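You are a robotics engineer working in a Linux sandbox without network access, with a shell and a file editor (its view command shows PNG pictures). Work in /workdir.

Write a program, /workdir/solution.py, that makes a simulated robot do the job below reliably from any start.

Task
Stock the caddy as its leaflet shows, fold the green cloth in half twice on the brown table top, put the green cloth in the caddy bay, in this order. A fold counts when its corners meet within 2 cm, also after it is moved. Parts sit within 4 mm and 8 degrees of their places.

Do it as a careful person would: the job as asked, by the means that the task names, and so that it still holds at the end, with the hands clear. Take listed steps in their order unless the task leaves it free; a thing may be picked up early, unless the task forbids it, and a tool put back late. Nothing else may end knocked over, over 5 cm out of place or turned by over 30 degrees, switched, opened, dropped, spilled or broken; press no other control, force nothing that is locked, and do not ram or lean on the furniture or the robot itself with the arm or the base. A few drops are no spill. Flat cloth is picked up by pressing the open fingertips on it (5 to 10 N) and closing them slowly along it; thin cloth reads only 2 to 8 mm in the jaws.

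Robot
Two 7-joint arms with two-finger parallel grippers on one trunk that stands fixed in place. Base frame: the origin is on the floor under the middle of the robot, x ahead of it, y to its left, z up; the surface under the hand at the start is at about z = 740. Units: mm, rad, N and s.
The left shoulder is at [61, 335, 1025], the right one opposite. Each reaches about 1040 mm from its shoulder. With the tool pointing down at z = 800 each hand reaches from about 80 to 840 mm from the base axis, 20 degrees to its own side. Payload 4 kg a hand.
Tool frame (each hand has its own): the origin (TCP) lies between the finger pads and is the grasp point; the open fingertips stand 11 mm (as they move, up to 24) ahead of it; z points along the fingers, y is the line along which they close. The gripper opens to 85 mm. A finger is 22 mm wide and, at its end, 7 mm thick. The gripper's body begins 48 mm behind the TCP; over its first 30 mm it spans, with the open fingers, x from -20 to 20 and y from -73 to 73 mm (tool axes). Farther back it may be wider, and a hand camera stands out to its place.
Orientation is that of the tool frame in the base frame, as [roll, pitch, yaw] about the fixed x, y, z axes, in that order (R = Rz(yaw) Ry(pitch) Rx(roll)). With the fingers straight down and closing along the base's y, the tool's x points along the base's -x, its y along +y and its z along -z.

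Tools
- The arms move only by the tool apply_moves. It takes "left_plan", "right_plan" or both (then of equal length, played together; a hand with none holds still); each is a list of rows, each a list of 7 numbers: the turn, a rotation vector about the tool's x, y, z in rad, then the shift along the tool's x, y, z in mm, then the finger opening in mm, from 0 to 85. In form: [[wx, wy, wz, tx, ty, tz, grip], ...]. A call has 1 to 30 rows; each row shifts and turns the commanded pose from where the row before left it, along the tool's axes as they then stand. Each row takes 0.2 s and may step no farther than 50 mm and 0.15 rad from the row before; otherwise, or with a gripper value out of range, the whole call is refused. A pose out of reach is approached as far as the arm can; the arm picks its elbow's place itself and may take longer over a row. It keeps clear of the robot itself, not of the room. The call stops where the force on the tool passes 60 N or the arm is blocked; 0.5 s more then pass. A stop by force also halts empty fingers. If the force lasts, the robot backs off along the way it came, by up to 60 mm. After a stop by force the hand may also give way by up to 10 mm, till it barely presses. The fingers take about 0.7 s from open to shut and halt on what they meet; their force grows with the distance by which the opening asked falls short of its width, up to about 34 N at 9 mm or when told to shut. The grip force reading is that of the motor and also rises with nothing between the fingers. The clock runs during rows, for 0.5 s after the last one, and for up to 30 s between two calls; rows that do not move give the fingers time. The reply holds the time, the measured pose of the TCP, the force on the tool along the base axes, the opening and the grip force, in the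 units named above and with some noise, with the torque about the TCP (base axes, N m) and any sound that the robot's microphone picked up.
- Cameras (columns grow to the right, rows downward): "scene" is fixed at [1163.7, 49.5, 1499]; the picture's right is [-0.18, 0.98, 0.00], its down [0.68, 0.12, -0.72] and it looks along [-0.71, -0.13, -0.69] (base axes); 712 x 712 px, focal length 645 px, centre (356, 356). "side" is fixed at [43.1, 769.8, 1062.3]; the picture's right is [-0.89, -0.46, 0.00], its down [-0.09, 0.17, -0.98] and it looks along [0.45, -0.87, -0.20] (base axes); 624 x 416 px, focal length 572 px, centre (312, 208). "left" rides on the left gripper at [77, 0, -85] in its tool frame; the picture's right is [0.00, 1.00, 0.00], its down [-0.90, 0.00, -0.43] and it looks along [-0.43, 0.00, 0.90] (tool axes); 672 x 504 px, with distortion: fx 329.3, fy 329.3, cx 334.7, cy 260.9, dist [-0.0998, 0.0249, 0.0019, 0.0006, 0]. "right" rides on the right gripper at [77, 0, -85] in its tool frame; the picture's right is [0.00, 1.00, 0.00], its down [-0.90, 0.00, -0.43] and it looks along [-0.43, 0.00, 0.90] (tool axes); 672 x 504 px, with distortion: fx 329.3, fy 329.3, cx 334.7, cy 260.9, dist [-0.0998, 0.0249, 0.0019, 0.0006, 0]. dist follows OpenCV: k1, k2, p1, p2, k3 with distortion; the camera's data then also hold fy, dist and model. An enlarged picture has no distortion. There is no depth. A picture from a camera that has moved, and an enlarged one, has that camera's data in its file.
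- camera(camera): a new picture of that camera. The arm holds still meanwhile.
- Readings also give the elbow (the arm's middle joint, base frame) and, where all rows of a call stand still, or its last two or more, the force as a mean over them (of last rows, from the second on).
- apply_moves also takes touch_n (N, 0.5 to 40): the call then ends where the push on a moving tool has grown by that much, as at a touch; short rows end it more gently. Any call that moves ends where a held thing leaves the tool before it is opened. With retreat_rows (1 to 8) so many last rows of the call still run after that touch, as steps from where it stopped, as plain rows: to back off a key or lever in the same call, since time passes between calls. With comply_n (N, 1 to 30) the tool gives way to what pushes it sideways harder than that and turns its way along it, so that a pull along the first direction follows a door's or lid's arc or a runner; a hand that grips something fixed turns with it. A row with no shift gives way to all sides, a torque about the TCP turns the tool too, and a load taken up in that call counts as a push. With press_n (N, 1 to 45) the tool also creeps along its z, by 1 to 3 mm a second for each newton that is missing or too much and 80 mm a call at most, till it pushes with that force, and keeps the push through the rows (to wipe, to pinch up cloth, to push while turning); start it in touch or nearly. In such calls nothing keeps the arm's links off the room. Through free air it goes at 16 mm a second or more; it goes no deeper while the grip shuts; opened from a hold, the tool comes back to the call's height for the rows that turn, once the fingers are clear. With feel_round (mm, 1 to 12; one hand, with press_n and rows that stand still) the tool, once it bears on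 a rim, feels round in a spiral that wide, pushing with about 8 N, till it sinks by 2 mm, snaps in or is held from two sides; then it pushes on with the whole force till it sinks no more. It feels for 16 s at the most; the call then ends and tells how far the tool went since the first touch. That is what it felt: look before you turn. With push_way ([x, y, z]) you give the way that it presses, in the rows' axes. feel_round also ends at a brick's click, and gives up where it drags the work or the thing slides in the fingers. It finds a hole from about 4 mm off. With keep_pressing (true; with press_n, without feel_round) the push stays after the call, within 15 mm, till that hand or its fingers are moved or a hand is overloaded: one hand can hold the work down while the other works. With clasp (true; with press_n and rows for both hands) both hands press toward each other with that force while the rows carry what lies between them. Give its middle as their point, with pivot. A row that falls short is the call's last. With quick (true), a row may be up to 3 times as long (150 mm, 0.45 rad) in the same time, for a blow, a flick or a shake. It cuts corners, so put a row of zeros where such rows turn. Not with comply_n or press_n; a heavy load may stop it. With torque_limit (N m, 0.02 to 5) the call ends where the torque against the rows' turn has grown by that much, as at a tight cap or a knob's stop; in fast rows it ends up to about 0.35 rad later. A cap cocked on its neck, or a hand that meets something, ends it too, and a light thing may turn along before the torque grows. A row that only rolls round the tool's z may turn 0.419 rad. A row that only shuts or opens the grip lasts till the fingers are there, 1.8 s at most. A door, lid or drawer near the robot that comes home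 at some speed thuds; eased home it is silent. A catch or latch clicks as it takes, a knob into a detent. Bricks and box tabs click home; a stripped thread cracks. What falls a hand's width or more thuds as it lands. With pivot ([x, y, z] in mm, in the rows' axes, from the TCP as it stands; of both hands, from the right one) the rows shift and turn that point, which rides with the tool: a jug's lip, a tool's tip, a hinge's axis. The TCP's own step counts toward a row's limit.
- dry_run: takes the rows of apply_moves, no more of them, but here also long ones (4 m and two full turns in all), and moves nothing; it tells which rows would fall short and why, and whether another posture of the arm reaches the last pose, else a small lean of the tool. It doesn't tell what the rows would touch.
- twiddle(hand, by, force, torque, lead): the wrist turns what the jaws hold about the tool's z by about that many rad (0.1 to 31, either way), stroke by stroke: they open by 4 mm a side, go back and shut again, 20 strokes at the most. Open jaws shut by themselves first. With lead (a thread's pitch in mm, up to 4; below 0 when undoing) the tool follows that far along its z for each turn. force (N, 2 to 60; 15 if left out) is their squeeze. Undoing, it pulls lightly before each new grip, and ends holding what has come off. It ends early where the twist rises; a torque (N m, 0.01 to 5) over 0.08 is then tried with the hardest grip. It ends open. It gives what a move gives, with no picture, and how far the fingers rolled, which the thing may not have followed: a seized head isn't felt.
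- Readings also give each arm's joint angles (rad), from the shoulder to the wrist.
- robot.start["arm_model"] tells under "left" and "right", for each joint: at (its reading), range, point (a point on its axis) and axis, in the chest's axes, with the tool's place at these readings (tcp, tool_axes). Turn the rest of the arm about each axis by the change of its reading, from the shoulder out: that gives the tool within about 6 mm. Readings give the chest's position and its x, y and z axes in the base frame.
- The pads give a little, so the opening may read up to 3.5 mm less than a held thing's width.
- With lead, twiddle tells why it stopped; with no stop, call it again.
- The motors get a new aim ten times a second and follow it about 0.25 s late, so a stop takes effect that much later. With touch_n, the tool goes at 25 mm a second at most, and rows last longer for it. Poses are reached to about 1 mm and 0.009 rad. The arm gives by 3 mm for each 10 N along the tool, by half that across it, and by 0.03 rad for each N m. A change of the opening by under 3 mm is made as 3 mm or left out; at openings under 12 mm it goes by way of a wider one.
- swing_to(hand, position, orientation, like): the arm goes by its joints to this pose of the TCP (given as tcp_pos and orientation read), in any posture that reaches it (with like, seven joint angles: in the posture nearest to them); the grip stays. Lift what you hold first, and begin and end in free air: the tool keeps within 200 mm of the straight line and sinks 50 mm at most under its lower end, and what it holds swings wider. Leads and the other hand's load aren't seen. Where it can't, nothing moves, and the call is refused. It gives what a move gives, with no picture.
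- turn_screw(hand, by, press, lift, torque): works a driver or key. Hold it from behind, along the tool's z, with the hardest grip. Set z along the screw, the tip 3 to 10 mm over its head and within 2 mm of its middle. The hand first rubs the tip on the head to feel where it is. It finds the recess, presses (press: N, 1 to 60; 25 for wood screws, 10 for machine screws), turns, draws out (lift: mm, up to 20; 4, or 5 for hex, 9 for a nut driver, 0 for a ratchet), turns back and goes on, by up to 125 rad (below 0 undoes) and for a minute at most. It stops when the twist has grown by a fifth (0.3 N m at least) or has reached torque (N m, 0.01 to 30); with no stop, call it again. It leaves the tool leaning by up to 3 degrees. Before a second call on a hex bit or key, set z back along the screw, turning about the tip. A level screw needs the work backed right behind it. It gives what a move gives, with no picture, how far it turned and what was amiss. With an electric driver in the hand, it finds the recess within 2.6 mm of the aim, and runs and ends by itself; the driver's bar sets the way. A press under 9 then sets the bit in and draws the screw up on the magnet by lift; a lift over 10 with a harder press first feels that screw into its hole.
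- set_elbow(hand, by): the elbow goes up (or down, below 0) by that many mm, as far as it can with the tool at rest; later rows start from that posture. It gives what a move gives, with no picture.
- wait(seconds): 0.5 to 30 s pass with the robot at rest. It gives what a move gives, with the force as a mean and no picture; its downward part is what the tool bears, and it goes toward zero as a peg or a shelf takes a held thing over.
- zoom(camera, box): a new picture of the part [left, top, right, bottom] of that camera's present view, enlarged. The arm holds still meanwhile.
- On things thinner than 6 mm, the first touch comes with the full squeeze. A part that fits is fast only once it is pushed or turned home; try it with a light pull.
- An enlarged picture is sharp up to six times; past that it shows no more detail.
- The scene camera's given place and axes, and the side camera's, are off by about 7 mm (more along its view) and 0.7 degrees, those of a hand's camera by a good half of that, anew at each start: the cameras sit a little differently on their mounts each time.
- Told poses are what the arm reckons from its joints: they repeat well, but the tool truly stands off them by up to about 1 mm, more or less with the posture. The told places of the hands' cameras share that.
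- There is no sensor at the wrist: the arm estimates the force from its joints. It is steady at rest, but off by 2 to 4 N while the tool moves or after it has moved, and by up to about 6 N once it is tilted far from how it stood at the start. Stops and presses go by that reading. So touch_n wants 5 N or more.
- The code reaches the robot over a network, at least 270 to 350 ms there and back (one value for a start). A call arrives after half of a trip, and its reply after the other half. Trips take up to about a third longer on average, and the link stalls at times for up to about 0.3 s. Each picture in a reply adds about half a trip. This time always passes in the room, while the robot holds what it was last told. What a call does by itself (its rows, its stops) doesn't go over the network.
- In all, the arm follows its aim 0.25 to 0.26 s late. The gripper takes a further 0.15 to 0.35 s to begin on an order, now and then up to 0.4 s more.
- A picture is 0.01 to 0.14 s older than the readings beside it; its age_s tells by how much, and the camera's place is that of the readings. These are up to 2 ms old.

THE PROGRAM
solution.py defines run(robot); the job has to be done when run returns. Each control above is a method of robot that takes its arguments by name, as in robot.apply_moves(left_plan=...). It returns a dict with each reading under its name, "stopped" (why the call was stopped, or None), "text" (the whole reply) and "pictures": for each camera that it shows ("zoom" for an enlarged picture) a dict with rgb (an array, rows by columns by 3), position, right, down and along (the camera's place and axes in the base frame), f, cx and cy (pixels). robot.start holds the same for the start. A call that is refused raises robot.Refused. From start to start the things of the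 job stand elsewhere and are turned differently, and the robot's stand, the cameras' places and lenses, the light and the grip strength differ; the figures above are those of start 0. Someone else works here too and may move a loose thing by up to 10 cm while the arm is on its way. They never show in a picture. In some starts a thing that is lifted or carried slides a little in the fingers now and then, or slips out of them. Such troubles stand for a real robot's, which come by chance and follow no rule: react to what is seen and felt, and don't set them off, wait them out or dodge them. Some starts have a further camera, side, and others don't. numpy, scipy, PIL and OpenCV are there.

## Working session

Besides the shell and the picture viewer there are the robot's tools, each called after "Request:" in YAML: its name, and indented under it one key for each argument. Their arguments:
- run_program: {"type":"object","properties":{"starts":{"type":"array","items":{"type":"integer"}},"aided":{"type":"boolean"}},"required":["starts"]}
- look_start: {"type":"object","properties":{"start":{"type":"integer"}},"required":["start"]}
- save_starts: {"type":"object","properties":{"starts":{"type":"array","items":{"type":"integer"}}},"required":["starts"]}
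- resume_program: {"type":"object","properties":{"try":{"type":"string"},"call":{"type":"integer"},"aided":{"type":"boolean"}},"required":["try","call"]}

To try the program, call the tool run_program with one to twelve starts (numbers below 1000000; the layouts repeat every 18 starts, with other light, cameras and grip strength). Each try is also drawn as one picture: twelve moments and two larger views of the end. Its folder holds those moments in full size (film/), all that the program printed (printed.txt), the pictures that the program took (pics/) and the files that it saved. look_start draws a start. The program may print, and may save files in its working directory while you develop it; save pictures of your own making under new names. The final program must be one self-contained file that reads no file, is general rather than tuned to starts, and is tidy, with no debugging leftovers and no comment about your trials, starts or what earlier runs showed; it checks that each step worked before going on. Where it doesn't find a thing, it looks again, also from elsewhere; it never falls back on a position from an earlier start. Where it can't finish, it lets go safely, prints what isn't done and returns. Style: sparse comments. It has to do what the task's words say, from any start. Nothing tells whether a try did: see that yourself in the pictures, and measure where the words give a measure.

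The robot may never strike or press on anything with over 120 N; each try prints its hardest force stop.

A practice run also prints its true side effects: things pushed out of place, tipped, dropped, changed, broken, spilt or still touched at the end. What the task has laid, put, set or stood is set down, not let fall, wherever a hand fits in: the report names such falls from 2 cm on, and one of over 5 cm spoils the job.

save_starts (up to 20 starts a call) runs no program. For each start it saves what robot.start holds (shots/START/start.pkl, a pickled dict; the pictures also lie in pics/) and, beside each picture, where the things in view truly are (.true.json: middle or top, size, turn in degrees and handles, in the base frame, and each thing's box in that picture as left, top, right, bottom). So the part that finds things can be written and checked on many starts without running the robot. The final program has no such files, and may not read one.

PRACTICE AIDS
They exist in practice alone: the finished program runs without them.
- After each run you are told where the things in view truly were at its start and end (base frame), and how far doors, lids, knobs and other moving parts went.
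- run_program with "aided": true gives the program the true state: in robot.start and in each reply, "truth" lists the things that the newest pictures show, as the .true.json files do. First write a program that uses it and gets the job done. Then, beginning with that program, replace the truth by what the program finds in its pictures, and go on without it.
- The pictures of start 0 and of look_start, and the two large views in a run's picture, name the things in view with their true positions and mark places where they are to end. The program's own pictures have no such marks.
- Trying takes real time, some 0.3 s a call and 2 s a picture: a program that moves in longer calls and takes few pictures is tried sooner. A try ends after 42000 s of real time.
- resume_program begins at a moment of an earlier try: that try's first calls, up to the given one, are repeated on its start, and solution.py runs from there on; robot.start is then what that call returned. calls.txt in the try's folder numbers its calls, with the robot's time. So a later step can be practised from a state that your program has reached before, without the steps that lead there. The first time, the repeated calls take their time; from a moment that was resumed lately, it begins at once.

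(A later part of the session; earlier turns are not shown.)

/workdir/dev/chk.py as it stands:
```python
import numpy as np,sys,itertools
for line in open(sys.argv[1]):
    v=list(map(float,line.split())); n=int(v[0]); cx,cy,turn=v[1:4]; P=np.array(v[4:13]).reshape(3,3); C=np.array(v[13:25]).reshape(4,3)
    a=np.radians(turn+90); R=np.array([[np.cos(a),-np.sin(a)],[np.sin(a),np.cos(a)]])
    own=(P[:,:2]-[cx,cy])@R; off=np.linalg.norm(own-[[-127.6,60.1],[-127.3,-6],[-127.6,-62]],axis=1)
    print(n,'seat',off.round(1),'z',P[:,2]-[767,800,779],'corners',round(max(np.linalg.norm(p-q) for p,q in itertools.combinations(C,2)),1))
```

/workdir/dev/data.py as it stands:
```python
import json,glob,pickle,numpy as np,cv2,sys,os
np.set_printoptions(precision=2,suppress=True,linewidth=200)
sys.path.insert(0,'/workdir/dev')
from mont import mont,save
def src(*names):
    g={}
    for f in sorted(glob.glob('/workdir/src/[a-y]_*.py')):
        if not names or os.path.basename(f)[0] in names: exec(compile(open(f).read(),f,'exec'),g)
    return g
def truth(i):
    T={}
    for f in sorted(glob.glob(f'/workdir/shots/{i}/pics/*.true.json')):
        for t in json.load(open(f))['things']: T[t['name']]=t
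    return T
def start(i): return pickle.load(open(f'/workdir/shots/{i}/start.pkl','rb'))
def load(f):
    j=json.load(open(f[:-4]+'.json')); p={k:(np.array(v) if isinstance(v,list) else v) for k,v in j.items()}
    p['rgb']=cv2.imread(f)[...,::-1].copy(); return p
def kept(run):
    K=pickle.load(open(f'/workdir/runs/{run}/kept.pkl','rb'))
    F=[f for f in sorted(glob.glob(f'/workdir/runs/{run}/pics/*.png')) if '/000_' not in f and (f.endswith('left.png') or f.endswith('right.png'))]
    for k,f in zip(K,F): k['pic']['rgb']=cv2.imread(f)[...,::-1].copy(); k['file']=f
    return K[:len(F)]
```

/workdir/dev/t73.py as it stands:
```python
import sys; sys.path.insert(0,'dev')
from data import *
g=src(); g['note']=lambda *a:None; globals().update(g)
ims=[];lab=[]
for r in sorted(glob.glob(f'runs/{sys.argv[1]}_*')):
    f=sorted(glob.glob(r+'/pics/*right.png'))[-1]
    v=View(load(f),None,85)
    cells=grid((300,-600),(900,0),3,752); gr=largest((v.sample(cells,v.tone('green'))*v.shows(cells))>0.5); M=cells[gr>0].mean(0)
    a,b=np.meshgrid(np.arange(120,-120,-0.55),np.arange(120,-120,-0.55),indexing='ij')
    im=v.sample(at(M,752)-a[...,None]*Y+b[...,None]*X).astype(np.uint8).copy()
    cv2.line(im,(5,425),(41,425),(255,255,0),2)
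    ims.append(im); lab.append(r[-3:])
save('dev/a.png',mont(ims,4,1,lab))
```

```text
truly, at the end (base frame, mm): blue caddy middle [521.0, -358.0, 773.0], turned -84.0 degrees; filler tub middle [389.0, -313.0, 767.0], turned -48.0 degrees; roller sleeve middle [395.0, -378.0, 800.0], turned -110.0 degrees; stain bottle middle [402.0, -434.0, 779.0], turned -39.0 degrees; green cloth middle [568.0, -359.0, 752.0], its own corners [[644.0, -266.0, 748.0], [636.0, -272.0, 752.0], [638.0, -272.0, 747.0], [632.0, -273.0, 748.0]], 26% lying open; brown table top top [680.0, 175.0, 740.0], turned -90.0 degrees; caddy bay top [556.0, -354.0, 746.0], turned -84.0 degrees; white mailer front wall middle [404.0, 520.0, 741.0], turned to 0.0 degrees (shut 90.0, open 0.0); white mailer right front ear middle [405.0, 410.0, 741.0], turned to -0.0 degrees (shut 90.0, open 0.0); white mailer middle [490.0, 520.0, 741.0], turned -90.0 degrees; white mailer right outer wall middle [490.0, 402.0, 741.0], turned to -0.0 degrees (shut 90.0, open 0.0); white mailer left front ear middle [405.0, 630.0, 741.0], turned to -0.0 degrees (shut 90.0, open 0.0); white mailer right wall top middle [490.0, 369.0, 741.0], turned to 0.0 degrees (shut 90.0, open 0.0); white mailer right inner wall middle [490.0, 337.0, 741.0], turned to 0.0 degrees (shut 90.0, open 0.0); white mailer left outer wall middle [490.0, 638.0, 741.0], turned to -0.0 degrees (shut 90.0, open 0.0); white mailer back wall middle [576.0, 520.0, 741.0], turned to -0.0 degrees (shut 90.0, open 0.0)
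truly, parts that move: white mailer right inner wall turns from 90 (shut) to 0 (open) degrees: 0 at the start, 0 to 0 on the way, 0 at the end; white mailer right wall top turns from 90 (shut) to 0 (open) degrees: 0 at the start, 0 to 0 on the way, 0 at the end; white mailer front wall turns from 90 (shut) to 0 (open) degrees: 0 at the start, 0 to 0 on the way, 0 at the end; white mailer right front ear turns from 90 (shut) to 0 (open) degrees: -0 at the start, -0 to -0 on the way, -0 at the end; white mailer right outer wall turns from 90 (shut) to 0 (open) degrees: -0 at the start, -0 to -0 on the way, -0 at the end; white mailer left front ear turns from 90 (shut) to 0 (open) degrees: -0 at the start, -0 to -0 on the way, -0 at the end; white mailer left outer wall turns from 90 (shut) to 0 (open) degrees: -0 at the start, -0 to -0 on the way, -0 at the end; white mailer back wall turns from 90 (shut) to 0 (open) degrees: -0 at the start, -0 to -0 on the way, -0 at the end

start 584: the program ran to its end; ended at 297 s after 132 calls; force stops 0; side effects: none; picture: runs/065_start584/film.png
truly, at the start (base frame, mm): blue caddy middle [557.0, -333.0, 773.0], turned -90.0 degrees; filler tub middle [455.0, -171.0, 761.0], turned -71.0 degrees; roller sleeve middle [569.0, -161.0, 778.0], turned -18.0 degrees; stain bottle middle [690.0, -114.0, 773.0], turned -45.0 degrees; green cloth middle [534.0, 130.0, 741.0], its own corners [[397.0, -77.0, 741.0], [700.0, -40.0, 741.0], [663.0, 323.0, 741.0], [361.0, 286.0, 741.0]], 100% lying open; brown table top top [680.0, 225.0, 740.0], turned -90.0 degrees; caddy bay top [592.0, -333.0, 746.0], turned -90.0 degrees
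truly, at the end (base frame, mm): blue caddy middle [557.0, -333.0, 773.0], turned -90.0 degrees; filler tub middle [429.0, -273.0, 767.0], turned -139.0 degrees; roller sleeve middle [429.0, -340.0, 800.0], turned -34.0 degrees; stain bottle middle [428.0, -395.0, 779.0], turned -90.0 degrees; green cloth middle [604.0, -339.0, 755.0], its own corners [[687.0, -255.0, 749.0], [679.0, -260.0, 752.0], [681.0, -260.0, 747.0], [676.0, -262.0, 748.0]], 26% lying open; brown table top top [680.0, 225.0, 740.0], turned -90.0 degrees; caddy bay top [592.0, -333.0, 746.0], turned -90.0 degrees; white mailer right front ear middle [405.0, 460.0, 741.0], turned to -0.0 degrees (shut 90.0, open 0.0); white mailer front wall middle [404.0, 570.0, 741.0], turned to 0.0 degrees (shut 90.0, open 0.0); white mailer right outer wall middle [490.0, 452.0, 741.0], turned to -0.0 degrees (shut 90.0, open 0.0); white mailer right wall top middle [490.0, 419.0, 741.0], turned to 0.0 degrees (shut 90.0, open 0.0); white mailer middle [490.0, 570.0, 741.0], turned -90.0 degrees; white mailer right inner wall middle [490.0, 387.0, 741.0], turned to 0.0 degrees (shut 90.0, open 0.0); white mailer right back ear middle [574.0, 460.0, 741.0], turned to 0.0 degrees (shut 90.0, open 0.0); white mailer left front ear middle [405.0, 680.0, 741.0], turned to -0.0 degrees (shut 90.0, open 0.0); white mailer back wall middle [576.0, 570.0, 741.0], turned to -0.0 degrees (shut 90.0, open 0.0)
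truly, parts that move: white mailer right front ear turns from 90 (shut) to 0 (open) degrees: -0 at the start, -0 to -0 on the way, -0 at the end; white mailer front wall turns from 90 (shut) to 0 (open) degrees: 0 at the start, 0 to 0 on the way, 0 at the end; white mailer right outer wall turns from 90 (shut) to 0 (open) degrees: -0 at the start, -0 to -0 on the way, -0 at the end; white mailer right wall top turns from 90 (shut) to 0 (open) degrees: 0 at the start, 0 to 0 on the way, 0 at the end; white mailer right inner wall turns from 90 (shut) to 0 (open) degrees: 0 at the start, 0 to 0 on the way, 0 at the end; white mailer right back ear turns from 90 (shut) to 0 (open) degrees: 0 at the start, 0 to 0 on the way, 0 at the end; white mailer left front ear turns from 90 (shut) to 0 (open) degrees: -0 at the start, -0 to -0 on the way, -0 at the end; white mailer back wall turns from 90 (shut) to 0 (open) degrees: -0 at the start, -0 to -0 on the way, -0 at the end

start 608: the program ran to its end; ended at 303 s after 132 calls; force stops 0; side effects: none; picture: runs/065_start608/film.png
truly, at the start (base frame, mm): blue caddy middle [668.0, -265.0, 773.0], turned -90.0 degrees; filler tub middle [498.0, -110.0, 761.0], turned -163.0 degrees; roller sleeve middle [829.0, -106.0, 778.0], turned -6.0 degrees; stain bottle middle [622.0, -122.0, 773.0], turned 12.0 degrees; green cloth middle [609.0, 202.0, 741.0], its own corners [[465.0, 0.0, 741.0], [769.0, 27.0, 741.0], [745.0, 391.0, 741.0], [441.0, 364.0, 741.0]], 100% lying open; brown table top top [780.0, 275.0, 740.0], turned -90.0 degrees; caddy bay top [703.0, -266.0, 746.0], turned -90.0 degrees; white mailer right inner wall middle [590.0, 437.0, 741.0], turned to 0.0 degrees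 (shut 90.0, open 0.0)
truly, at the end (base frame, mm): blue caddy middle [668.0, -265.0, 773.0], turned -90.0 degrees; filler tub middle [541.0, -205.0, 767.0], turned 114.0 degrees; roller sleeve middle [540.0, -271.0, 800.0], turned -22.0 degrees; stain bottle middle [541.0, -327.0, 779.0], turned 27.0 degrees; green cloth middle [710.0, -273.0, 751.0], its own corners [[805.0, -201.0, 750.0], [794.0, -202.0, 752.0], [797.0, -202.0, 747.0], [793.0, -202.0, 749.0]], 27% lying open; brown table top top [780.0, 275.0, 740.0], turned -90.0 degrees; caddy bay top [703.0, -266.0, 746.0], turned -90.0 degrees; white mailer right front ear middle [505.0, 510.0, 741.0], turned to -0.0 degrees (shut 90.0, open 0.0); white mailer front wall middle [504.0, 620.0, 741.0], turned to 0.0 degrees (shut 90.0, open 0.0); white mailer right wall top middle [590.0, 469.0, 741.0], turned to 0.0 degrees (shut 90.0, open 0.0); white mailer right outer wall middle [590.0, 502.0, 741.0], turned to -0.0 degrees (shut 90.0, open 0.0); white mailer right inner wall middle [590.0, 437.0, 741.0], turned to 0.0 degrees (shut 90.0, open 0.0); white mailer middle [590.0, 620.0, 741.0], turned -90.0 degrees; white mailer left front ear middle [505.0, 730.0, 741.0], turned to -0.0 degrees (shut 90.0, open 0.0); white mailer right back ear middle [674.0, 510.0, 741.0], turned to 0.0 degrees (shut 90.0, open 0.0); white mailer back wall middle [676.0, 620.0, 741.0], turned to -0.0 degrees (shut 90.0, open 0.0)
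truly, parts that move: white mailer right inner wall turns from 90 (shut) to 0 (open) degrees: 0 at the start, 0 to 0 on the way, 0 at the end; white mailer right front ear turns from 90 (shut) to 0 (open) degrees: -0 at the start, -0 to -0 on the way, -0 at the end; white mailer front wall turns from 90 (shut) to 0 (open) degrees: 0 at the start, 0 to 0 on the way, 0 at the end; white mailer right wall top turns from 90 (shut) to 0 (open) degrees: 0 at the start, 0 to 0 on the way, 0 at the end; white mailer right outer wall turns from 90 (shut) to 0 (open) degrees: -0 at the start, -0 to -0 on the way, -0 at the end; white mailer left front ear turns from 90 (shut) to 0 (open) degrees: -0 at the start, -0 to -0 on the way, -0 at the end; white mailer right back ear turns from 90 (shut) to 0 (open) degrees: 0 at the start, 0 to 0 on the way, 0 at the end; white mailer back wall turns from 90 (shut) to 0 (open) degrees: -0 at the start, -0 to -0 on the way, -0 at the end

start 598: the program ran to its end; ended at 487 s after 222 calls; force stops 0; side effects: none; picture: runs/065_start598/film.png
truly, at the start (base frame, mm): blue caddy middle [513.0, -364.0, 773.0], turned -91.0 degrees; filler tub middle [706.0, -125.0, 761.0], turned 80.0 degrees; roller sleeve middle [653.0, -205.0, 778.0], turned -27.0 degrees; stain bottle middle [496.0, -170.0, 773.0], turned 81.0 degrees; green cloth middle [586.0, 98.0, 741.0], its own corners [[415.0, -83.0, 741.0], [719.0, -98.0, 741.0], [746.0, 266.0, 741.0], [441.0, 281.0, 741.0]], 100% lying open; brown table top top [680.0, 175.0, 740.0], turned -90.0 degrees; caddy bay top [548.0, -364.0, 746.0], turned -91.0 degrees
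truly, at the end (base frame, mm): blue caddy middle [513.0, -364.0, 773.0], turned -91.0 degrees; filler tub middle [387.0, -302.0, 767.0], turned -115.0 degrees; roller sleeve middle [386.0, -367.0, 800.0], turned -178.0 degrees; stain bottle middle [385.0, -424.0, 779.0], turned -137.0 degrees; green cloth middle [560.0, -374.0, 754.0], its own corners [[644.0, -288.0, 747.0], [636.0, -294.0, 752.0], [637.0, -297.0, 747.0], [630.0, -296.0, 748.0]], 25% lying open; brown table top top [680.0, 175.0, 740.0], turned -90.0 degrees; caddy bay top [548.0, -364.0, 746.0], turned -91.0 degrees; white mailer front wall middle [404.0, 520.0, 741.0], turned to 0.0 degrees (shut 90.0, open 0.0); white mailer right front ear middle [405.0, 410.0, 741.0], turned to -0.0 degrees (shut 90.0, open 0.0); white mailer middle [490.0, 520.0, 741.0], turned -90.0 degrees; white mailer right outer wall middle [490.0, 402.0, 741.0], turned to -0.0 degrees (shut 90.0, open 0.0); white mailer left front ear middle [405.0, 630.0, 741.0], turned to -0.0 degrees (shut 90.0, open 0.0); white mailer right wall top middle [490.0, 369.0, 741.0], turned to 0.0 degrees (shut 90.0, open 0.0); white mailer right inner wall middle [490.0, 337.0, 741.0], turned to 0.0 degrees (shut 90.0, open 0.0); white mailer left outer wall middle [490.0, 638.0, 741.0], turned to -0.0 degrees (shut 90.0, open 0.0); white mailer back wall middle [576.0, 520.0, 741.0], turned to -0.0 degrees (shut 90.0, open 0.0)
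truly, parts that move: white mailer front wall turns from 90 (shut) to 0 (open) degrees: 0 at the start, 0 to 0 on the way, 0 at the end; white mailer right front ear turns from 90 (shut) to 0 (open) degrees: -0 at the start, -0 to -0 on the way, -0 at the end; white mailer right outer wall turns from 90 (shut) to 0 (open) degrees: -0 at the start, -0 to -0 on the way, -0 at the end; white mailer right wall top turns from 90 (shut) to 0 (open) degrees: 0 at the start, 0 to 0 on the way, 0 at the end; white mailer right inner wall turns from 90 (shut) to 0 (open) degrees: 0 at the start, 0 to 0 on the way, 0 at the end; white mailer left outer wall turns from 90 (shut) to 0 (open) degrees: -0 at the start, -0 to -0 on the way, -0 at the end; white mailer back wall turns from 90 (shut) to 0 (open) degrees: -0 at the start, -0 to -0 on the way, -0 at the end; white mailer right back ear turns from 90 (shut) to 0 (open) degrees: 0 at the start, 0 to 0 on the way, 0 at the end

start 599: the program ran to its end; ended at 298 s after 134 calls; force stops 0; side effects: none; picture: runs/065_start599/film.png
truly, at the start (base frame, mm): blue caddy middle [610.0, -221.0, 773.0], turned -94.0 degrees; filler tub middle [632.0, -48.0, 761.0], turned -83.0 degrees; roller sleeve middle [514.0, -35.0, 778.0], turned -174.0 degrees; stain bottle middle [711.0, -20.0, 773.0], turned -94.0 degrees; green cloth middle [573.0, 241.0, 741.0], its own corners [[412.0, 51.0, 741.0], [717.0, 53.0, 741.0], [723.0, 418.0, 741.0], [418.0, 415.0, 741.0]], 100% lying open; brown table top top [730.0, 325.0, 740.0], turned -90.0 degrees; caddy bay top [645.0, -223.0, 746.0], turned -94.0 degrees; white mailer right inner wall middle [540.0, 487.0, 741.0], turned to 0.0 degrees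 (shut 90.0, open 0.0); white mailer right wall top middle [540.0, 519.0, 741.0], turned to 0.0 degrees (shut 90.0, open 0.0); white mailer right outer wall middle [540.0, 552.0, 741.0], turned to -0.0 degrees (shut 90.0, open 0.0); white mailer right front ear middle [455.0, 560.0, 741.0], turned to -0.0 degrees (shut 90.0, open 0.0)
truly, at the end (base frame, mm): blue caddy middle [610.0, -221.0, 773.0], turned -94.0 degrees; filler tub middle [486.0, -153.0, 767.0], turned -139.0 degrees; roller sleeve middle [482.0, -219.0, 800.0], turned 175.0 degrees; stain bottle middle [479.0, -274.0, 779.0], turned -62.0 degrees; green cloth middle [656.0, -233.0, 752.0], its own corners [[746.0, -155.0, 747.0], [736.0, -158.0, 751.0], [736.0, -156.0, 747.0], [732.0, -157.0, 749.0]], 27% lying open; caddy bay top [645.0, -223.0, 746.0], turned -94.0 degrees; white mailer right front ear middle [455.0, 560.0, 741.0], turned to -0.0 degrees (shut 90.0, open 0.0); white mailer right inner wall middle [540.0, 487.0, 741.0], turned to 0.0 degrees (shut 90.0, open 0.0); white mailer right wall top middle [540.0, 519.0, 741.0], turned to 0.0 degrees (shut 90.0, open 0.0); white mailer right outer wall middle [540.0, 552.0, 741.0], turned to -0.0 degrees (shut 90.0, open 0.0); white mailer front wall middle [454.0, 670.0, 741.0], turned to 0.0 degrees (shut 90.0, open 0.0); white mailer middle [540.0, 670.0, 741.0], turned -90.0 degrees; white mailer right back ear middle [625.0, 560.0, 741.0], turned to 0.0 degrees (shut 90.0, open 0.0); white mailer left front ear middle [455.0, 780.0, 741.0], turned to -0.0 degrees (shut 90.0, open 0.0); white mailer back wall middle [626.0, 670.0, 741.0], turned to -0.0 degrees (shut 90.0, open 0.0); white mailer right lid wing middle [711.0, 571.0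, 741.0], turned to 0.0 degrees (shut 90.0, open 0.0)
truly, parts that move: white mailer right inner wall turns from 90 (shut) to 0 (open) degrees: 0 at the start, 0 to 0 on the way, 0 at the end; white mailer right wall top turns from 90 (shut) to 0 (open) degrees: 0 at the start, 0 to 0 on the way, 0 at the end; white mailer right outer wall turns from 90 (shut) to 0 (open) degrees: -0 at the start, -0 to -0 on the way, -0 at the end; white mailer right front ear turns from 90 (shut) to 0 (open) degrees: -0 at the start, -0 to -0 on the way, -0 at the end; white mailer front wall turns from 90 (shut) to 0 (open) degrees: 0 at the start, 0 to 0 on the way, 0 at the end; white mailer right back ear turns from 90 (shut) to 0 (open) degrees: 0 at the start, 0 to 0 on the way, 0 at the end; white mailer left front ear turns from 90 (shut) to 0 (open) degrees: -0 at the start, -0 to -0 on the way, -0 at the end; white mailer back wall turns from 90 (shut) to 0 (open) degrees: -0 at the start, -0 to -0 on the way, -0 at the end

start 587: the program ran to its end; ended at 288 s after 132 calls; force stops 0; side effects: none; picture: runs/065_start587/film.png
truly, at the start (base frame, mm): blue caddy middle [550.0, -361.0, 773.0], turned -89.0 degrees; filler tub middle [467.0, -205.0, 761.0], turned -88.0 degrees; roller sleeve middle [606.0, -198.0, 778.0], turned -101.0 degrees; stain bottle middle [400.0, -214.0, 773.0], turned 140.0 degrees; green cloth middle [550.0, 95.0, 741.0], its own corners [[424.0, -119.0, 741.0], [724.0, -66.0, 741.0], [670.0, 294.0, 741.0], [369.0, 242.0, 741.0]], 100% lying open; brown table top top [680.0, 175.0, 740.0], turned -90.0 degrees; caddy bay top [585.0, -360.0, 746.0], turned -89.0 degrees; white mailer right inner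 wall middle [490.0, 337.0, 741.0], turned to 0.0 degrees (shut 90.0, open 0.0)
truly, at the end (base frame, mm): blue caddy middle [550.0, -361.0, 773.0], turned -89.0 degrees; filler tub middle [422.0, -304.0, 767.0], turned -155.0 degrees; roller sleeve middle [422.0, -370.0, 800.0], turned -114.0 degrees; stain bottle middle [424.0, -426.0, 779.0], turned 171.0 degrees; green cloth middle [601.0, -371.0, 756.0], its own corners [[680.0, -287.0, 748.0], [671.0, -291.0, 753.0], [676.0, -295.0, 747.0], [672.0, -297.0, 749.0]], 24% lying open; brown table top top [680.0, 175.0, 740.0], turned -90.0 degrees; caddy bay top [585.0, -360.0, 746.0], turned -89.0 degrees; white mailer front wall middle [404.0, 520.0, 741.0], turned to 0.0 degrees (shut 90.0, open 0.0); white mailer right front ear middle [405.0, 410.0, 741.0], turned to -0.0 degrees (shut 90.0, open 0.0); white mailer middle [490.0, 520.0, 741.0], turned -90.0 degrees; white mailer right outer wall middle [490.0, 402.0, 741.0], turned to -0.0 degrees (shut 90.0, open 0.0); white mailer left front ear middle [405.0, 630.0, 741.0], turned to -0.0 degrees (shut 90.0, open 0.0); white mailer right wall top middle [490.0, 369.0, 741.0], turned to 0.0 degrees (shut 90.0, open 0.0); white mailer right inner wall middle [490.0, 337.0, 741.0], turned to 0.0 degrees (shut 90.0, open 0.0); white mailer left outer wall middle [490.0, 638.0, 741.0], turned to -0.0 degrees (shut 90.0, open 0.0); white mailer back wall middle [576.0, 520.0, 741.0], turned to -0.0 degrees (shut 90.0, open 0.0)
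truly, parts that move: white mailer right inner wall turns from 90 (shut) to 0 (open) degrees: 0 at the start, 0 to 0 on the way, 0 at the end; white mailer front wall turns from 90 (shut) to 0 (open) degrees: 0 at the start, 0 to 0 on the way, 0 at the end; white mailer right front ear turns from 90 (shut) to 0 (open) degrees: -0 at the start, -0 to -0 on the way, -0 at the end; white mailer right outer wall turns from 90 (shut) to 0 (open) degrees: -0 at the start, -0 to -0 on the way, -0 at the end; white mailer left front ear turns from 90 (shut) to 0 (open) degrees: -0 at the start, -0 to -0 on the way, -0 at the end; white mailer right wall top turns from 90 (shut) to 0 (open) degrees: 0 at the start, 0 to 0 on the way, 0 at the end; white mailer left outer wall turns from 90 (shut) to 0 (open) degrees: -0 at the start, -0 to -0 on the way, -0 at the end; white mailer back wall turns from 90 (shut) to 0 (open) degrees: -0 at the start, -0 to -0 on the way, -0 at the end

start 588: the program ran to its end; ended at 295 s after 132 calls; force stops 0; side effects: none; picture: runs/065_start588/film.png
truly, at the start (base frame, mm): blue caddy middle [587.0, -319.0, 773.0], turned -94.0 degrees; filler tub middle [425.0, -130.0, 761.0], turned 13.0 degrees; roller sleeve middle [685.0, -116.0, 778.0], turned 152.0 degrees; stain bottle middle [605.0, -160.0, 773.0], turned -123.0 degrees; green cloth middle [539.0, 150.0, 741.0], its own corners [[426.0, -71.0, 741.0], [722.0, -1.0, 741.0], [646.0, 356.0, 741.0], [350.0, 285.0, 741.0]], 100% lying open; brown table top top [680.0, 225.0, 740.0], turned -90.0 degrees; caddy bay top [622.0, -321.0, 746.0], turned -94.0 degrees; white mailer right inner wall middle [490.0, 387.0, 741.0], turned to 0.0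 degrees (shut 90.0, open 0.0)
truly, at the end (base frame, mm): blue caddy middle [587.0, -319.0, 773.0], turned -94.0 degrees; filler tub middle [463.0, -251.0, 767.0], turned -44.0 degrees; roller sleeve middle [459.0, -316.0, 800.0], turned 133.0 degrees; stain bottle middle [455.0, -373.0, 779.0], turned -52.0 degrees; green cloth middle [627.0, -327.0, 751.0], its own corners [[724.0, -254.0, 748.0], [714.0, -258.0, 752.0], [718.0, -264.0, 747.0], [715.0, -265.0, 748.0]], 27% lying open; brown table top top [680.0, 225.0, 740.0], turned -90.0 degrees; caddy bay top [622.0, -321.0, 746.0], turned -94.0 degrees; white mailer right front ear middle [405.0, 460.0, 741.0], turned to -0.0 degrees (shut 90.0, open 0.0); white mailer front wall middle [404.0, 570.0, 741.0], turned to 0.0 degrees (shut 90.0, open 0.0); white mailer right outer wall middle [490.0, 452.0, 741.0], turned to -0.0 degrees (shut 90.0, open 0.0); white mailer right wall top middle [490.0, 419.0, 741.0], turned to 0.0 degrees (shut 90.0, open 0.0); white mailer middle [490.0, 570.0, 741.0], turned -90.0 degrees; white mailer right inner wall middle [490.0, 387.0, 741.0], turned to 0.0 degrees (shut 90.0, open 0.0); white mailer right back ear middle [575.0, 460.0, 741.0], turned to 0.0 degrees (shut 90.0, open 0.0); white mailer left front ear middle [405.0, 680.0, 741.0], turned to -0.0 degrees (shut 90.0, open 0.0); white mailer back wall middle [576.0, 570.0, 741.0], turned to -0.0 degrees (shut 90.0, open 0.0)
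truly, parts that move: white mailer right inner wall turns from 90 (shut) to 0 (open) degrees: 0 at the start, 0 to 0 on the way, 0 at the end; white mailer right front ear turns from 90 (shut) to 0 (open) degrees: -0 at the start, -0 to -0 on the way, -0 at the end; white mailer front wall turns from 90 (shut) to 0 (open) degrees: 0 at the start, 0 to 0 on the way, 0 at the end; white mailer right outer wall turns from 90 (shut) to 0 (open) degrees: -0 at the start, -0 to -0 on the way, -0 at the end; white mailer right wall top turns from 90 (shut) to 0 (open) degrees: 0 at the start, 0 to 0 on the way, 0 at the end; white mailer right back ear turns from 90 (shut) to 0 (open) degrees: 0 at the start, 0 to 0 on the way, 0 at the end; white mailer left front ear turns from 90 (shut) to 0 (open) degrees: -0 at the start, -0 to -0 on the way, -0 at the end; white mailer back wall turns from 90 (shut) to 0 (open) degrees: -0 at the start, -0 to -0 on the way, -0 at the end

start 607: the program ran to its end; ended at 300 s after 134 calls; force stops 0; side effects: none; picture: runs/065_start607/film.png
truly, at the start (base frame, mm): blue caddy middle [600.0, -366.0, 773.0], turned -93.0 degrees; filler tub middle [566.0, -213.0, 761.0], turned -97.0 degrees; roller sleeve middle [642.0, -174.0, 778.0], turned 138.0 degrees; stain bottle middle [476.0, -198.0, 773.0], turned 135.0 degrees; green cloth middle [586.0, 109.0, 741.0], its own corners [[454.0, -101.0, 741.0], [756.0, -57.0, 741.0], [711.0, 305.0, 741.0], [409.0, 261.0, 741.0]], 100% lying open; brown table top top [730.0, 175.0, 740.0], turned -90.0 degrees; caddy bay top [635.0, -368.0, 746.0], turned -93.0 degrees; white mailer right inner wall middle [540.0, 337.0, 741.0], turned to 0.0 degrees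 (shut 90.0, open 0.0); white mailer right wall top middle [540.0, 369.0, 741.0], turned to 0.0 degrees (shut 90.0, open 0.0)
truly, at the end (base frame, mm): blue caddy middle [532.0, -349.0, 773.0], turned -93.0 degrees; filler tub middle [409.0, -283.0, 767.0], turned -152.0 degrees; roller sleeve middle [404.0, -349.0, 800.0], turned 120.0 degrees; stain bottle middle [402.0, -405.0, 779.0], turned 161.0 degrees; green cloth middle [578.0, -358.0, 752.0], its own corners [[671.0, -282.0, 747.0], [659.0, -283.0, 751.0], [660.0, -282.0, 747.0], [653.0, -282.0, 749.0]], 27% lying open; brown table top top [730.0, 175.0, 740.0], turned -90.0 degrees; caddy bay top [567.0, -351.0, 746.0], turned -93.0 degrees; white mailer front wall middle [454.0, 520.0, 741.0], turned to 0.0 degrees (shut 90.0, open 0.0); white mailer right front ear middle [455.0, 410.0, 741.0], turned to -0.0 degrees (shut 90.0, open 0.0); white mailer middle [540.0, 520.0, 741.0], turned -90.0 degrees; white mailer left front ear middle [455.0, 630.0, 741.0], turned to -0.0 degrees (shut 90.0, open 0.0); white mailer right outer wall middle [540.0, 402.0, 741.0], turned to -0.0 degrees (shut 90.0, open 0.0); white mailer right wall top middle [540.0, 369.0, 741.0], turned to 0.0 degrees (shut 90.0, open 0.0); white mailer right inner wall middle [540.0, 337.0, 741.0], turned to 0.0 degrees (shut 90.0, open 0.0); white mailer left outer wall middle [540.0, 638.0, 741.0], turned to -0.0 degrees (shut 90.0, open 0.0); white mailer left wall top middle [540.0, 671.0, 741.0], turned to 0.0 degrees (shut 90.0, open 0.0)
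truly, parts that move: white mailer right inner wall turns from 90 (shut) to 0 (open) degrees: 0 at the start, 0 to 0 on the way, 0 at the end; white mailer right wall top turns from 90 (shut) to 0 (open) degrees: 0 at the start, 0 to 0 on the way, 0 at the end; white mailer front wall turns from 90 (shut) to 0 (open) degrees: 0 at the start, 0 to 0 on the way, 0 at the end; white mailer right front ear turns from 90 (shut) to 0 (open) degrees: -0 at the start, -0 to -0 on the way, -0 at the end; white mailer left front ear turns from 90 (shut) to 0 (open) degrees: -0 at the start, -0 to -0 on the way, -0 at the end; white mailer right outer wall turns from 90 (shut) to 0 (open) degrees: -0 at the start, -0 to -0 on the way, -0 at the end; white mailer left outer wall turns from 90 (shut) to 0 (open) degrees: -0 at the start, -0 to -0 on the way, -0 at the end; white mailer back wall turns from 90 (shut) to 0 (open) degrees: -0 at the start, -0 to -0 on the way, -0 at the end

start 585: the program ran to its end; ended at 298 s after 132 calls; force stops 0; side effects: none; picture: runs/065_start585/film.png
truly, at the start (base frame, mm): blue caddy middle [604.0, -321.0, 773.0], turned -92.0 degrees; filler tub middle [782.0, -122.0, 761.0], turned 38.0 degrees; roller sleeve middle [479.0, -118.0, 778.0], turned 3.0 degrees; stain bottle middle [594.0, -117.0, 773.0], turned 131.0 degrees; green cloth middle [594.0, 123.0, 741.0], its own corners [[485.0, -100.0, 741.0], [780.0, -24.0, 741.0], [697.0, 331.0, 741.0], [402.0, 255.0, 741.0]], 100% lying open; brown table top top [730.0, 225.0, 740.0], turned -90.0 degrees; caddy bay top [639.0, -322.0, 746.0], turned -92.0 degrees; white mailer right inner wall middle [540.0, 387.0, 741.0], turned to 0.0 degrees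 (shut 90.0, open 0.0); white mailer right wall top middle [540.0, 419.0, 741.0], turned to 0.0 degrees (shut 90.0, open 0.0)
truly, at the end (base frame, mm): blue caddy middle [604.0, -321.0, 773.0], turned -92.0 degrees; filler tub middle [479.0, -256.0, 767.0], turned -8.0 degrees; roller sleeve middle [476.0, -322.0, 800.0], turned -30.0 degrees; stain bottle middle [474.0, -378.0, 779.0], turned -156.0 degrees; green cloth middle [646.0, -337.0, 754.0], its own corners [[739.0, -258.0, 747.0], [727.0, -259.0, 751.0], [726.0, -263.0, 747.0], [722.0, -264.0, 748.0]], 25% lying open; brown table top top [730.0, 225.0, 740.0], turned -90.0 degrees; caddy bay top [639.0, -322.0, 746.0], turned -92.0 degrees; white mailer right front ear middle [455.0, 460.0, 741.0], turned to -0.0 degrees (shut 90.0, open 0.0); white mailer front wall middle [454.0, 570.0, 741.0], turned to 0.0 degrees (shut 90.0, open 0.0); white mailer right outer wall middle [540.0, 452.0, 741.0], turned to -0.0 degrees (shut 90.0, open 0.0); white mailer right wall top middle [540.0, 419.0, 741.0], turned to 0.0 degrees (shut 90.0, open 0.0); white mailer middle [540.0, 570.0, 741.0], turned -90.0 degrees; white mailer right inner wall middle [540.0, 387.0, 741.0], turned to 0.0 degrees (shut 90.0, open 0.0); white mailer left front ear middle [455.0, 680.0, 741.0], turned to -0.0 degrees (shut 90.0, open 0.0); white mailer right back ear middle [624.0, 460.0, 741.0], turned to 0.0 degrees (shut 90.0, open 0.0); white mailer back wall middle [626.0, 570.0, 741.0], turned to -0.0 degrees (shut 90.0, open 0.0)
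truly, parts that move: white mailer right inner wall turns from 90 (shut) to 0 (open) degrees: 0 at the start, 0 to 0 on the way, 0 at the end; white mailer right wall top turns from 90 (shut) to 0 (open) degrees: 0 at the start, 0 to 0 on the way, 0 at the end; white mailer right front ear turns from 90 (shut) to 0 (open) degrees: -0 at the start, -0 to -0 on the way, -0 at the end; white mailer front wall turns from 90 (shut) to 0 (open) degrees: 0 at the start, 0 to 0 on the way, 0 at the end; white mailer right outer wall turns from 90 (shut) to 0 (open) degrees: -0 at the start, -0 to -0 on the way, -0 at the end; white mailer left front ear turns from 90 (shut) to 0 (open) degrees: -0 at the start, -0 to -0 on the way, -0 at the end; white mailer right back ear turns from 90 (shut) to 0 (open) degrees: 0 at the start, 0 to 0 on the way, 0 at the end; white mailer back wall turns from 90 (shut) to 0 (open) degrees: -0 at the start, -0 to -0 on the way, -0 at the end
```

```bash
cd /workdir && cat > dev/r065.txt <<'EOF'
631 617 -213 -86 486 -162 767 491 -228 800 494 -285 779 744 -131 750 737 -135 752 741 -136 747 737 -137 748
578 559 -338 86 682 -406 767 686 -340 800 689 -284 779 623 -260 748 616 -266 752 619 -268 747 612 -267 748
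579 585 -272 98 720 -313 767 710 -247 800 703 -192 779 639 -186 748 628 -192 753 629 -190 747 625 -190 748
582 521 -358 -84 389 -313 767 395 -378 800 402 -434 779 644 -266 748 636 -272 752 638 -272 747 632 -273 748
584 557 -333 -90 429 -273 767 429 -340 800 428 -395 779 687 -255 749 679 -260 752 681 -260 747 676 -262 748
608 668 -265 -90 541 -205 767 540 -271 800 541 -327 779 805 -201 750 794 -202 752 797 -202 747 793 -202 749
598 513 -364 -91 387 -302 767 386 -367 800 385 -424 779 644 -288 747 636 -294 752 637 -297 747 630 -296 748
599 610 -221 -94 486 -153 767 482 -219 800 479 -274 779 746 -155 747 736 -158 751 736 -156 747 732 -157 749
587 550 -361 -89 422 -304 767 422 -370 800 424 -426 779 680 -287 748 671 -291 753 676 -295 747 672 -297 749
588 587 -319 -94 463 -251 767 459 -316 800 455 -373 779 724 -254 748 714 -258 752 718 -264 747 715 -265 748
607 532 -349 -93 409 -283 767 404 -349 800 402 -405 779 671 -282 747 659 -283 751 660 -282 747 653 -282 749
585 604 -321 -92 479 -256 767 476 -322 800 474 -378 779 739 -258 747 727 -259 751 726 -263 747 722 -264 748
EOF
python3 dev/chk.py dev/r065.txt; python3 dev/t111.py 065; for r in runs/065_*; do echo "${r: -3}: $(cat $r/printed.txt | tr '\n' ' ' | cut -c1-200)"; done; python3 dev/t73.py 065; for s in 631 598 607; do echo -n "$s: "; ls runs/065_start$s/pics/*.png | sed 's/.*\///; s/.png//' | tr '\n' ' '; echo; done; cat dev/pick.py
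```

```text
631 seat [0.5 0.6 1.3] z [0. 0. 0.] corners 9.4
578 seat [0.9 1.  1.9] z [0. 0. 0.] corners 13.0
579 seat [0.8 1.4 0.9] z [0. 0. 0.] corners 14.6
582 seat [1.9 0.7 1.7] z [0. 0. 0.] corners 13.9
584 seat [0.4 1.2 1.4] z [0. 0. 0.] corners 13.1
608 seat [0.6 0.7 0.6] z [0. 0. 0.] corners 12.1
598 seat [0.6 0.9 0.7] z [0. 0. 0.] corners 16.2
599 seat [1.2 1.1 0.6] z [0. 0. 0.] corners 14.3
587 seat [1.1 1.1 0.9] z [0. 0. 0.] corners 12.8
588 seat [1.2 0.6 1.1] z [0. 0. 0.] corners 14.2
607 seat [1.5 0.9 1. ] z [0. 0. 0.] corners 18.1
585 seat [0.6 0.8 0.6] z [0. 0. 0.] corners 18.1
065 578  2  11.0  13.0  -4.3   4.2  -6.4  11.3  -2.1  -2.9  -5.6   7.3  -1.3  -6.9
065 579  3  13.0  14.6   0.6   6.6  -0.6  14.5   1.7  -1.4  -3.3  12.1  -0.9  -3.9
065 582  6  15.5  13.9  -2.4   5.6  -4.4  13.2  -0.4  -2.0  -4.3   9.0  -0.2  -6.1
065 584  8  13.0  13.1  -2.9   4.9  -5.5  11.8  -0.3  -2.0  -3.9   8.6   1.3  -5.2
065 585  9  13.8  18.1  -4.5   9.3  -5.0  17.3  -3.9   1.2  -0.3  12.0   0.8  -4.1
065 587 11  11.2  12.8  -6.6   2.7  -8.4   9.6  -4.8  -4.2  -2.4   9.6   1.3  -4.3
065 588 12  15.5  14.2  -8.7   1.8 -11.7   8.1  -5.7  -4.5  -4.8   9.6   1.2  -2.9
065 598  4  11.2  16.2  -5.0   6.9  -6.9  14.6  -3.1  -0.8  -5.3   8.5  -1.6  -6.9
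065 599  5  16.8  14.3   0.8   7.0  -0.4  14.1   2.0  -0.2  -1.8  10.3   0.5  -4.1
065 607 13  13.0  18.1   1.1   8.4   1.3  18.0   0.9  -1.1  -0.2  12.0  -0.5  -7.0
065 608 14  19.5  12.1  -0.4   4.5  -0.7  12.0  -0.1  -3.0  -0.8  11.0  -0.1  -4.0
065 631  1  13.8   9.4  -3.0   2.3  -4.2   8.2  -1.9  -3.7  -2.2   7.7   0.0  -4.1
           crease own   u     s  | inner     | outer     | c0-c1     | c3-c2
            13.9  14.1  -2.9   5.4  -4.4  12.7  -1.5  -2.0  -2.9   9.8   0.0  -5.0
             2.4   2.3   2.9   2.3   3.6   3.1   2.4   1.6   1.8   1.6   1.0   1.4
578: 
579: 
582: 
584: 
585: 
587: 
588: 
598: 
599: 
607: 
608: 
631: 
631: 000_left 000_right 000_scene 000_side 006_right 009_right 011_right 014_right 016_right 020_right 022_right 025_right 028_right 030_right 035_right 038_right 044_right 047_right 049_right 054_right 057_right 063_right 066_right 068_right 073_right 078_right 081_right 083_right 086_right 088_right 093_right 097_right 100_right 102_right 105_right 107_right 112_right 114_right 120_right 122_scene 123_side 125_left 127_left 130_left 139_left 141_left 144_left 147_left 148_right 164_left 166_left 169_right 179_left 192_left 194_left 203_left 206_right 215_right 222_right 
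598: 000_left 000_right 000_scene 000_side 006_right 009_right 011_right 014_right 016_right 021_right 025_right 031_right 034_right 036_right 041_right 046_right 049_right 051_right 055_right 057_right 062_right 065_right 071_right 073_right 076_right 081_right 086_right 088_right 091_right 094_right 096_right 100_right 110_right 112_right 115_right 117_right 119_right 124_right 133_right 136_right 138_right 140_right 143_right 147_right 152_right 154_right 156_right 159_right 161_right 165_right 168_right 173_right 175_scene 176_side 178_left 180_left 183_left 186_left 187_right 202_left 204_left 207_right 217_left 230_left 232_left 240_left 244_right 253_right 259_right 
607: 000_left 000_right 000_scene 000_side 006_right 008_right 011_right 013_right 016_right 021_right 024_right 026_right 032_right 035_right 037_right 042_right 045_right 051_right 054_right 056_right 061_right 064_right 070_right 072_scene 073_side 075_left 078_left 081_left 085_left 086_right 102_left 104_left 108_right 119_left 132_left 134_left 143_left 147_right 156_right 163_right 
import sys, cv2, numpy as np, glob
out=sys.argv[1]; cols=int(sys.argv[2]); w=int(sys.argv[3]); ims=[]
for f in sys.argv[4:]:
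    for g in sorted(glob.glob(f)):
        im=cv2.imread(g); h=int(w*0.75); im=cv2.resize(im,(w,h),interpolation=cv2.INTER_AREA)
        cv2.putText(im,g.split('/')[1][-3:]+' '+g.split('/')[-1][:-4],(4,16),0,0.55,(0,255,255),2); ims.append(im)
while len(ims)%cols: ims.append(np.zeros_like(ims[0]))
cv2.imwrite(out,np.vstack([np.hstack(ims[i:i+cols]) for i in range(0,len(ims),cols)]))
```

View /workdir/dev/a.png

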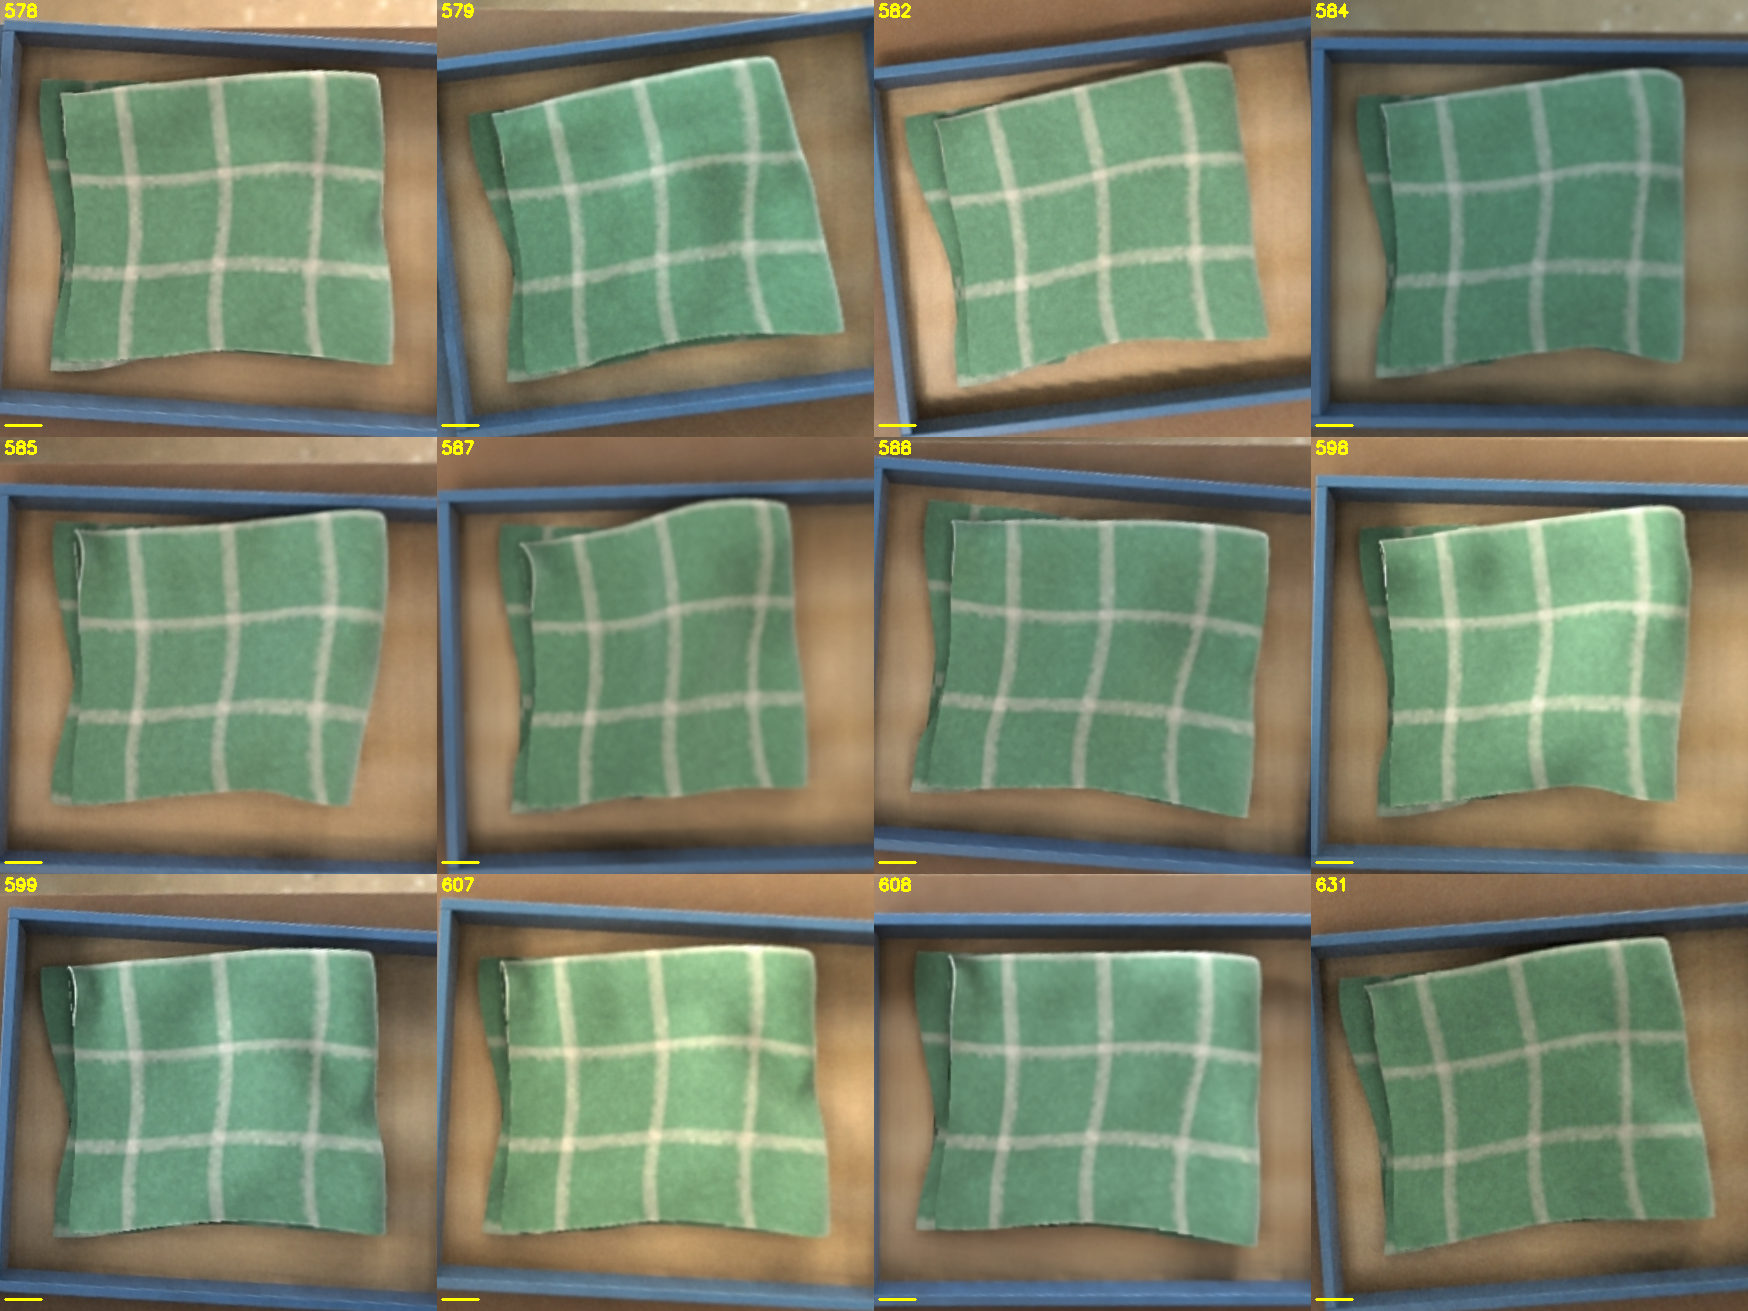

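```bash
cd /workdir && python3 dev/pick.py dev/b.png 8 230 'runs/065_start598/pics/0[0-9][1-9]_right.png' 'runs/065_start598/pics/0[1-9]0_right.png' >/dev/null; python3 dev/pick.py dev/b.png 8 230 $(ls runs/065_start598/pics/*_right.png | sed -n 2,52p); python3 dev/pick.py dev/c.png 8 230 $(ls runs/065_start631/pics/*_right.png | sed -n 2,38p) $(ls runs/064_start570/pics/*_right.png | sed -n 2,20p); python3 dev/pick.py dev/d.png 6 300 runs/065_start607/pics/000_scene.png $(ls runs/065_start607/pics/*_right.png | sed -n 2,23p) runs/065_start607/pics/072_scene.png
```

```text
(no output)
```

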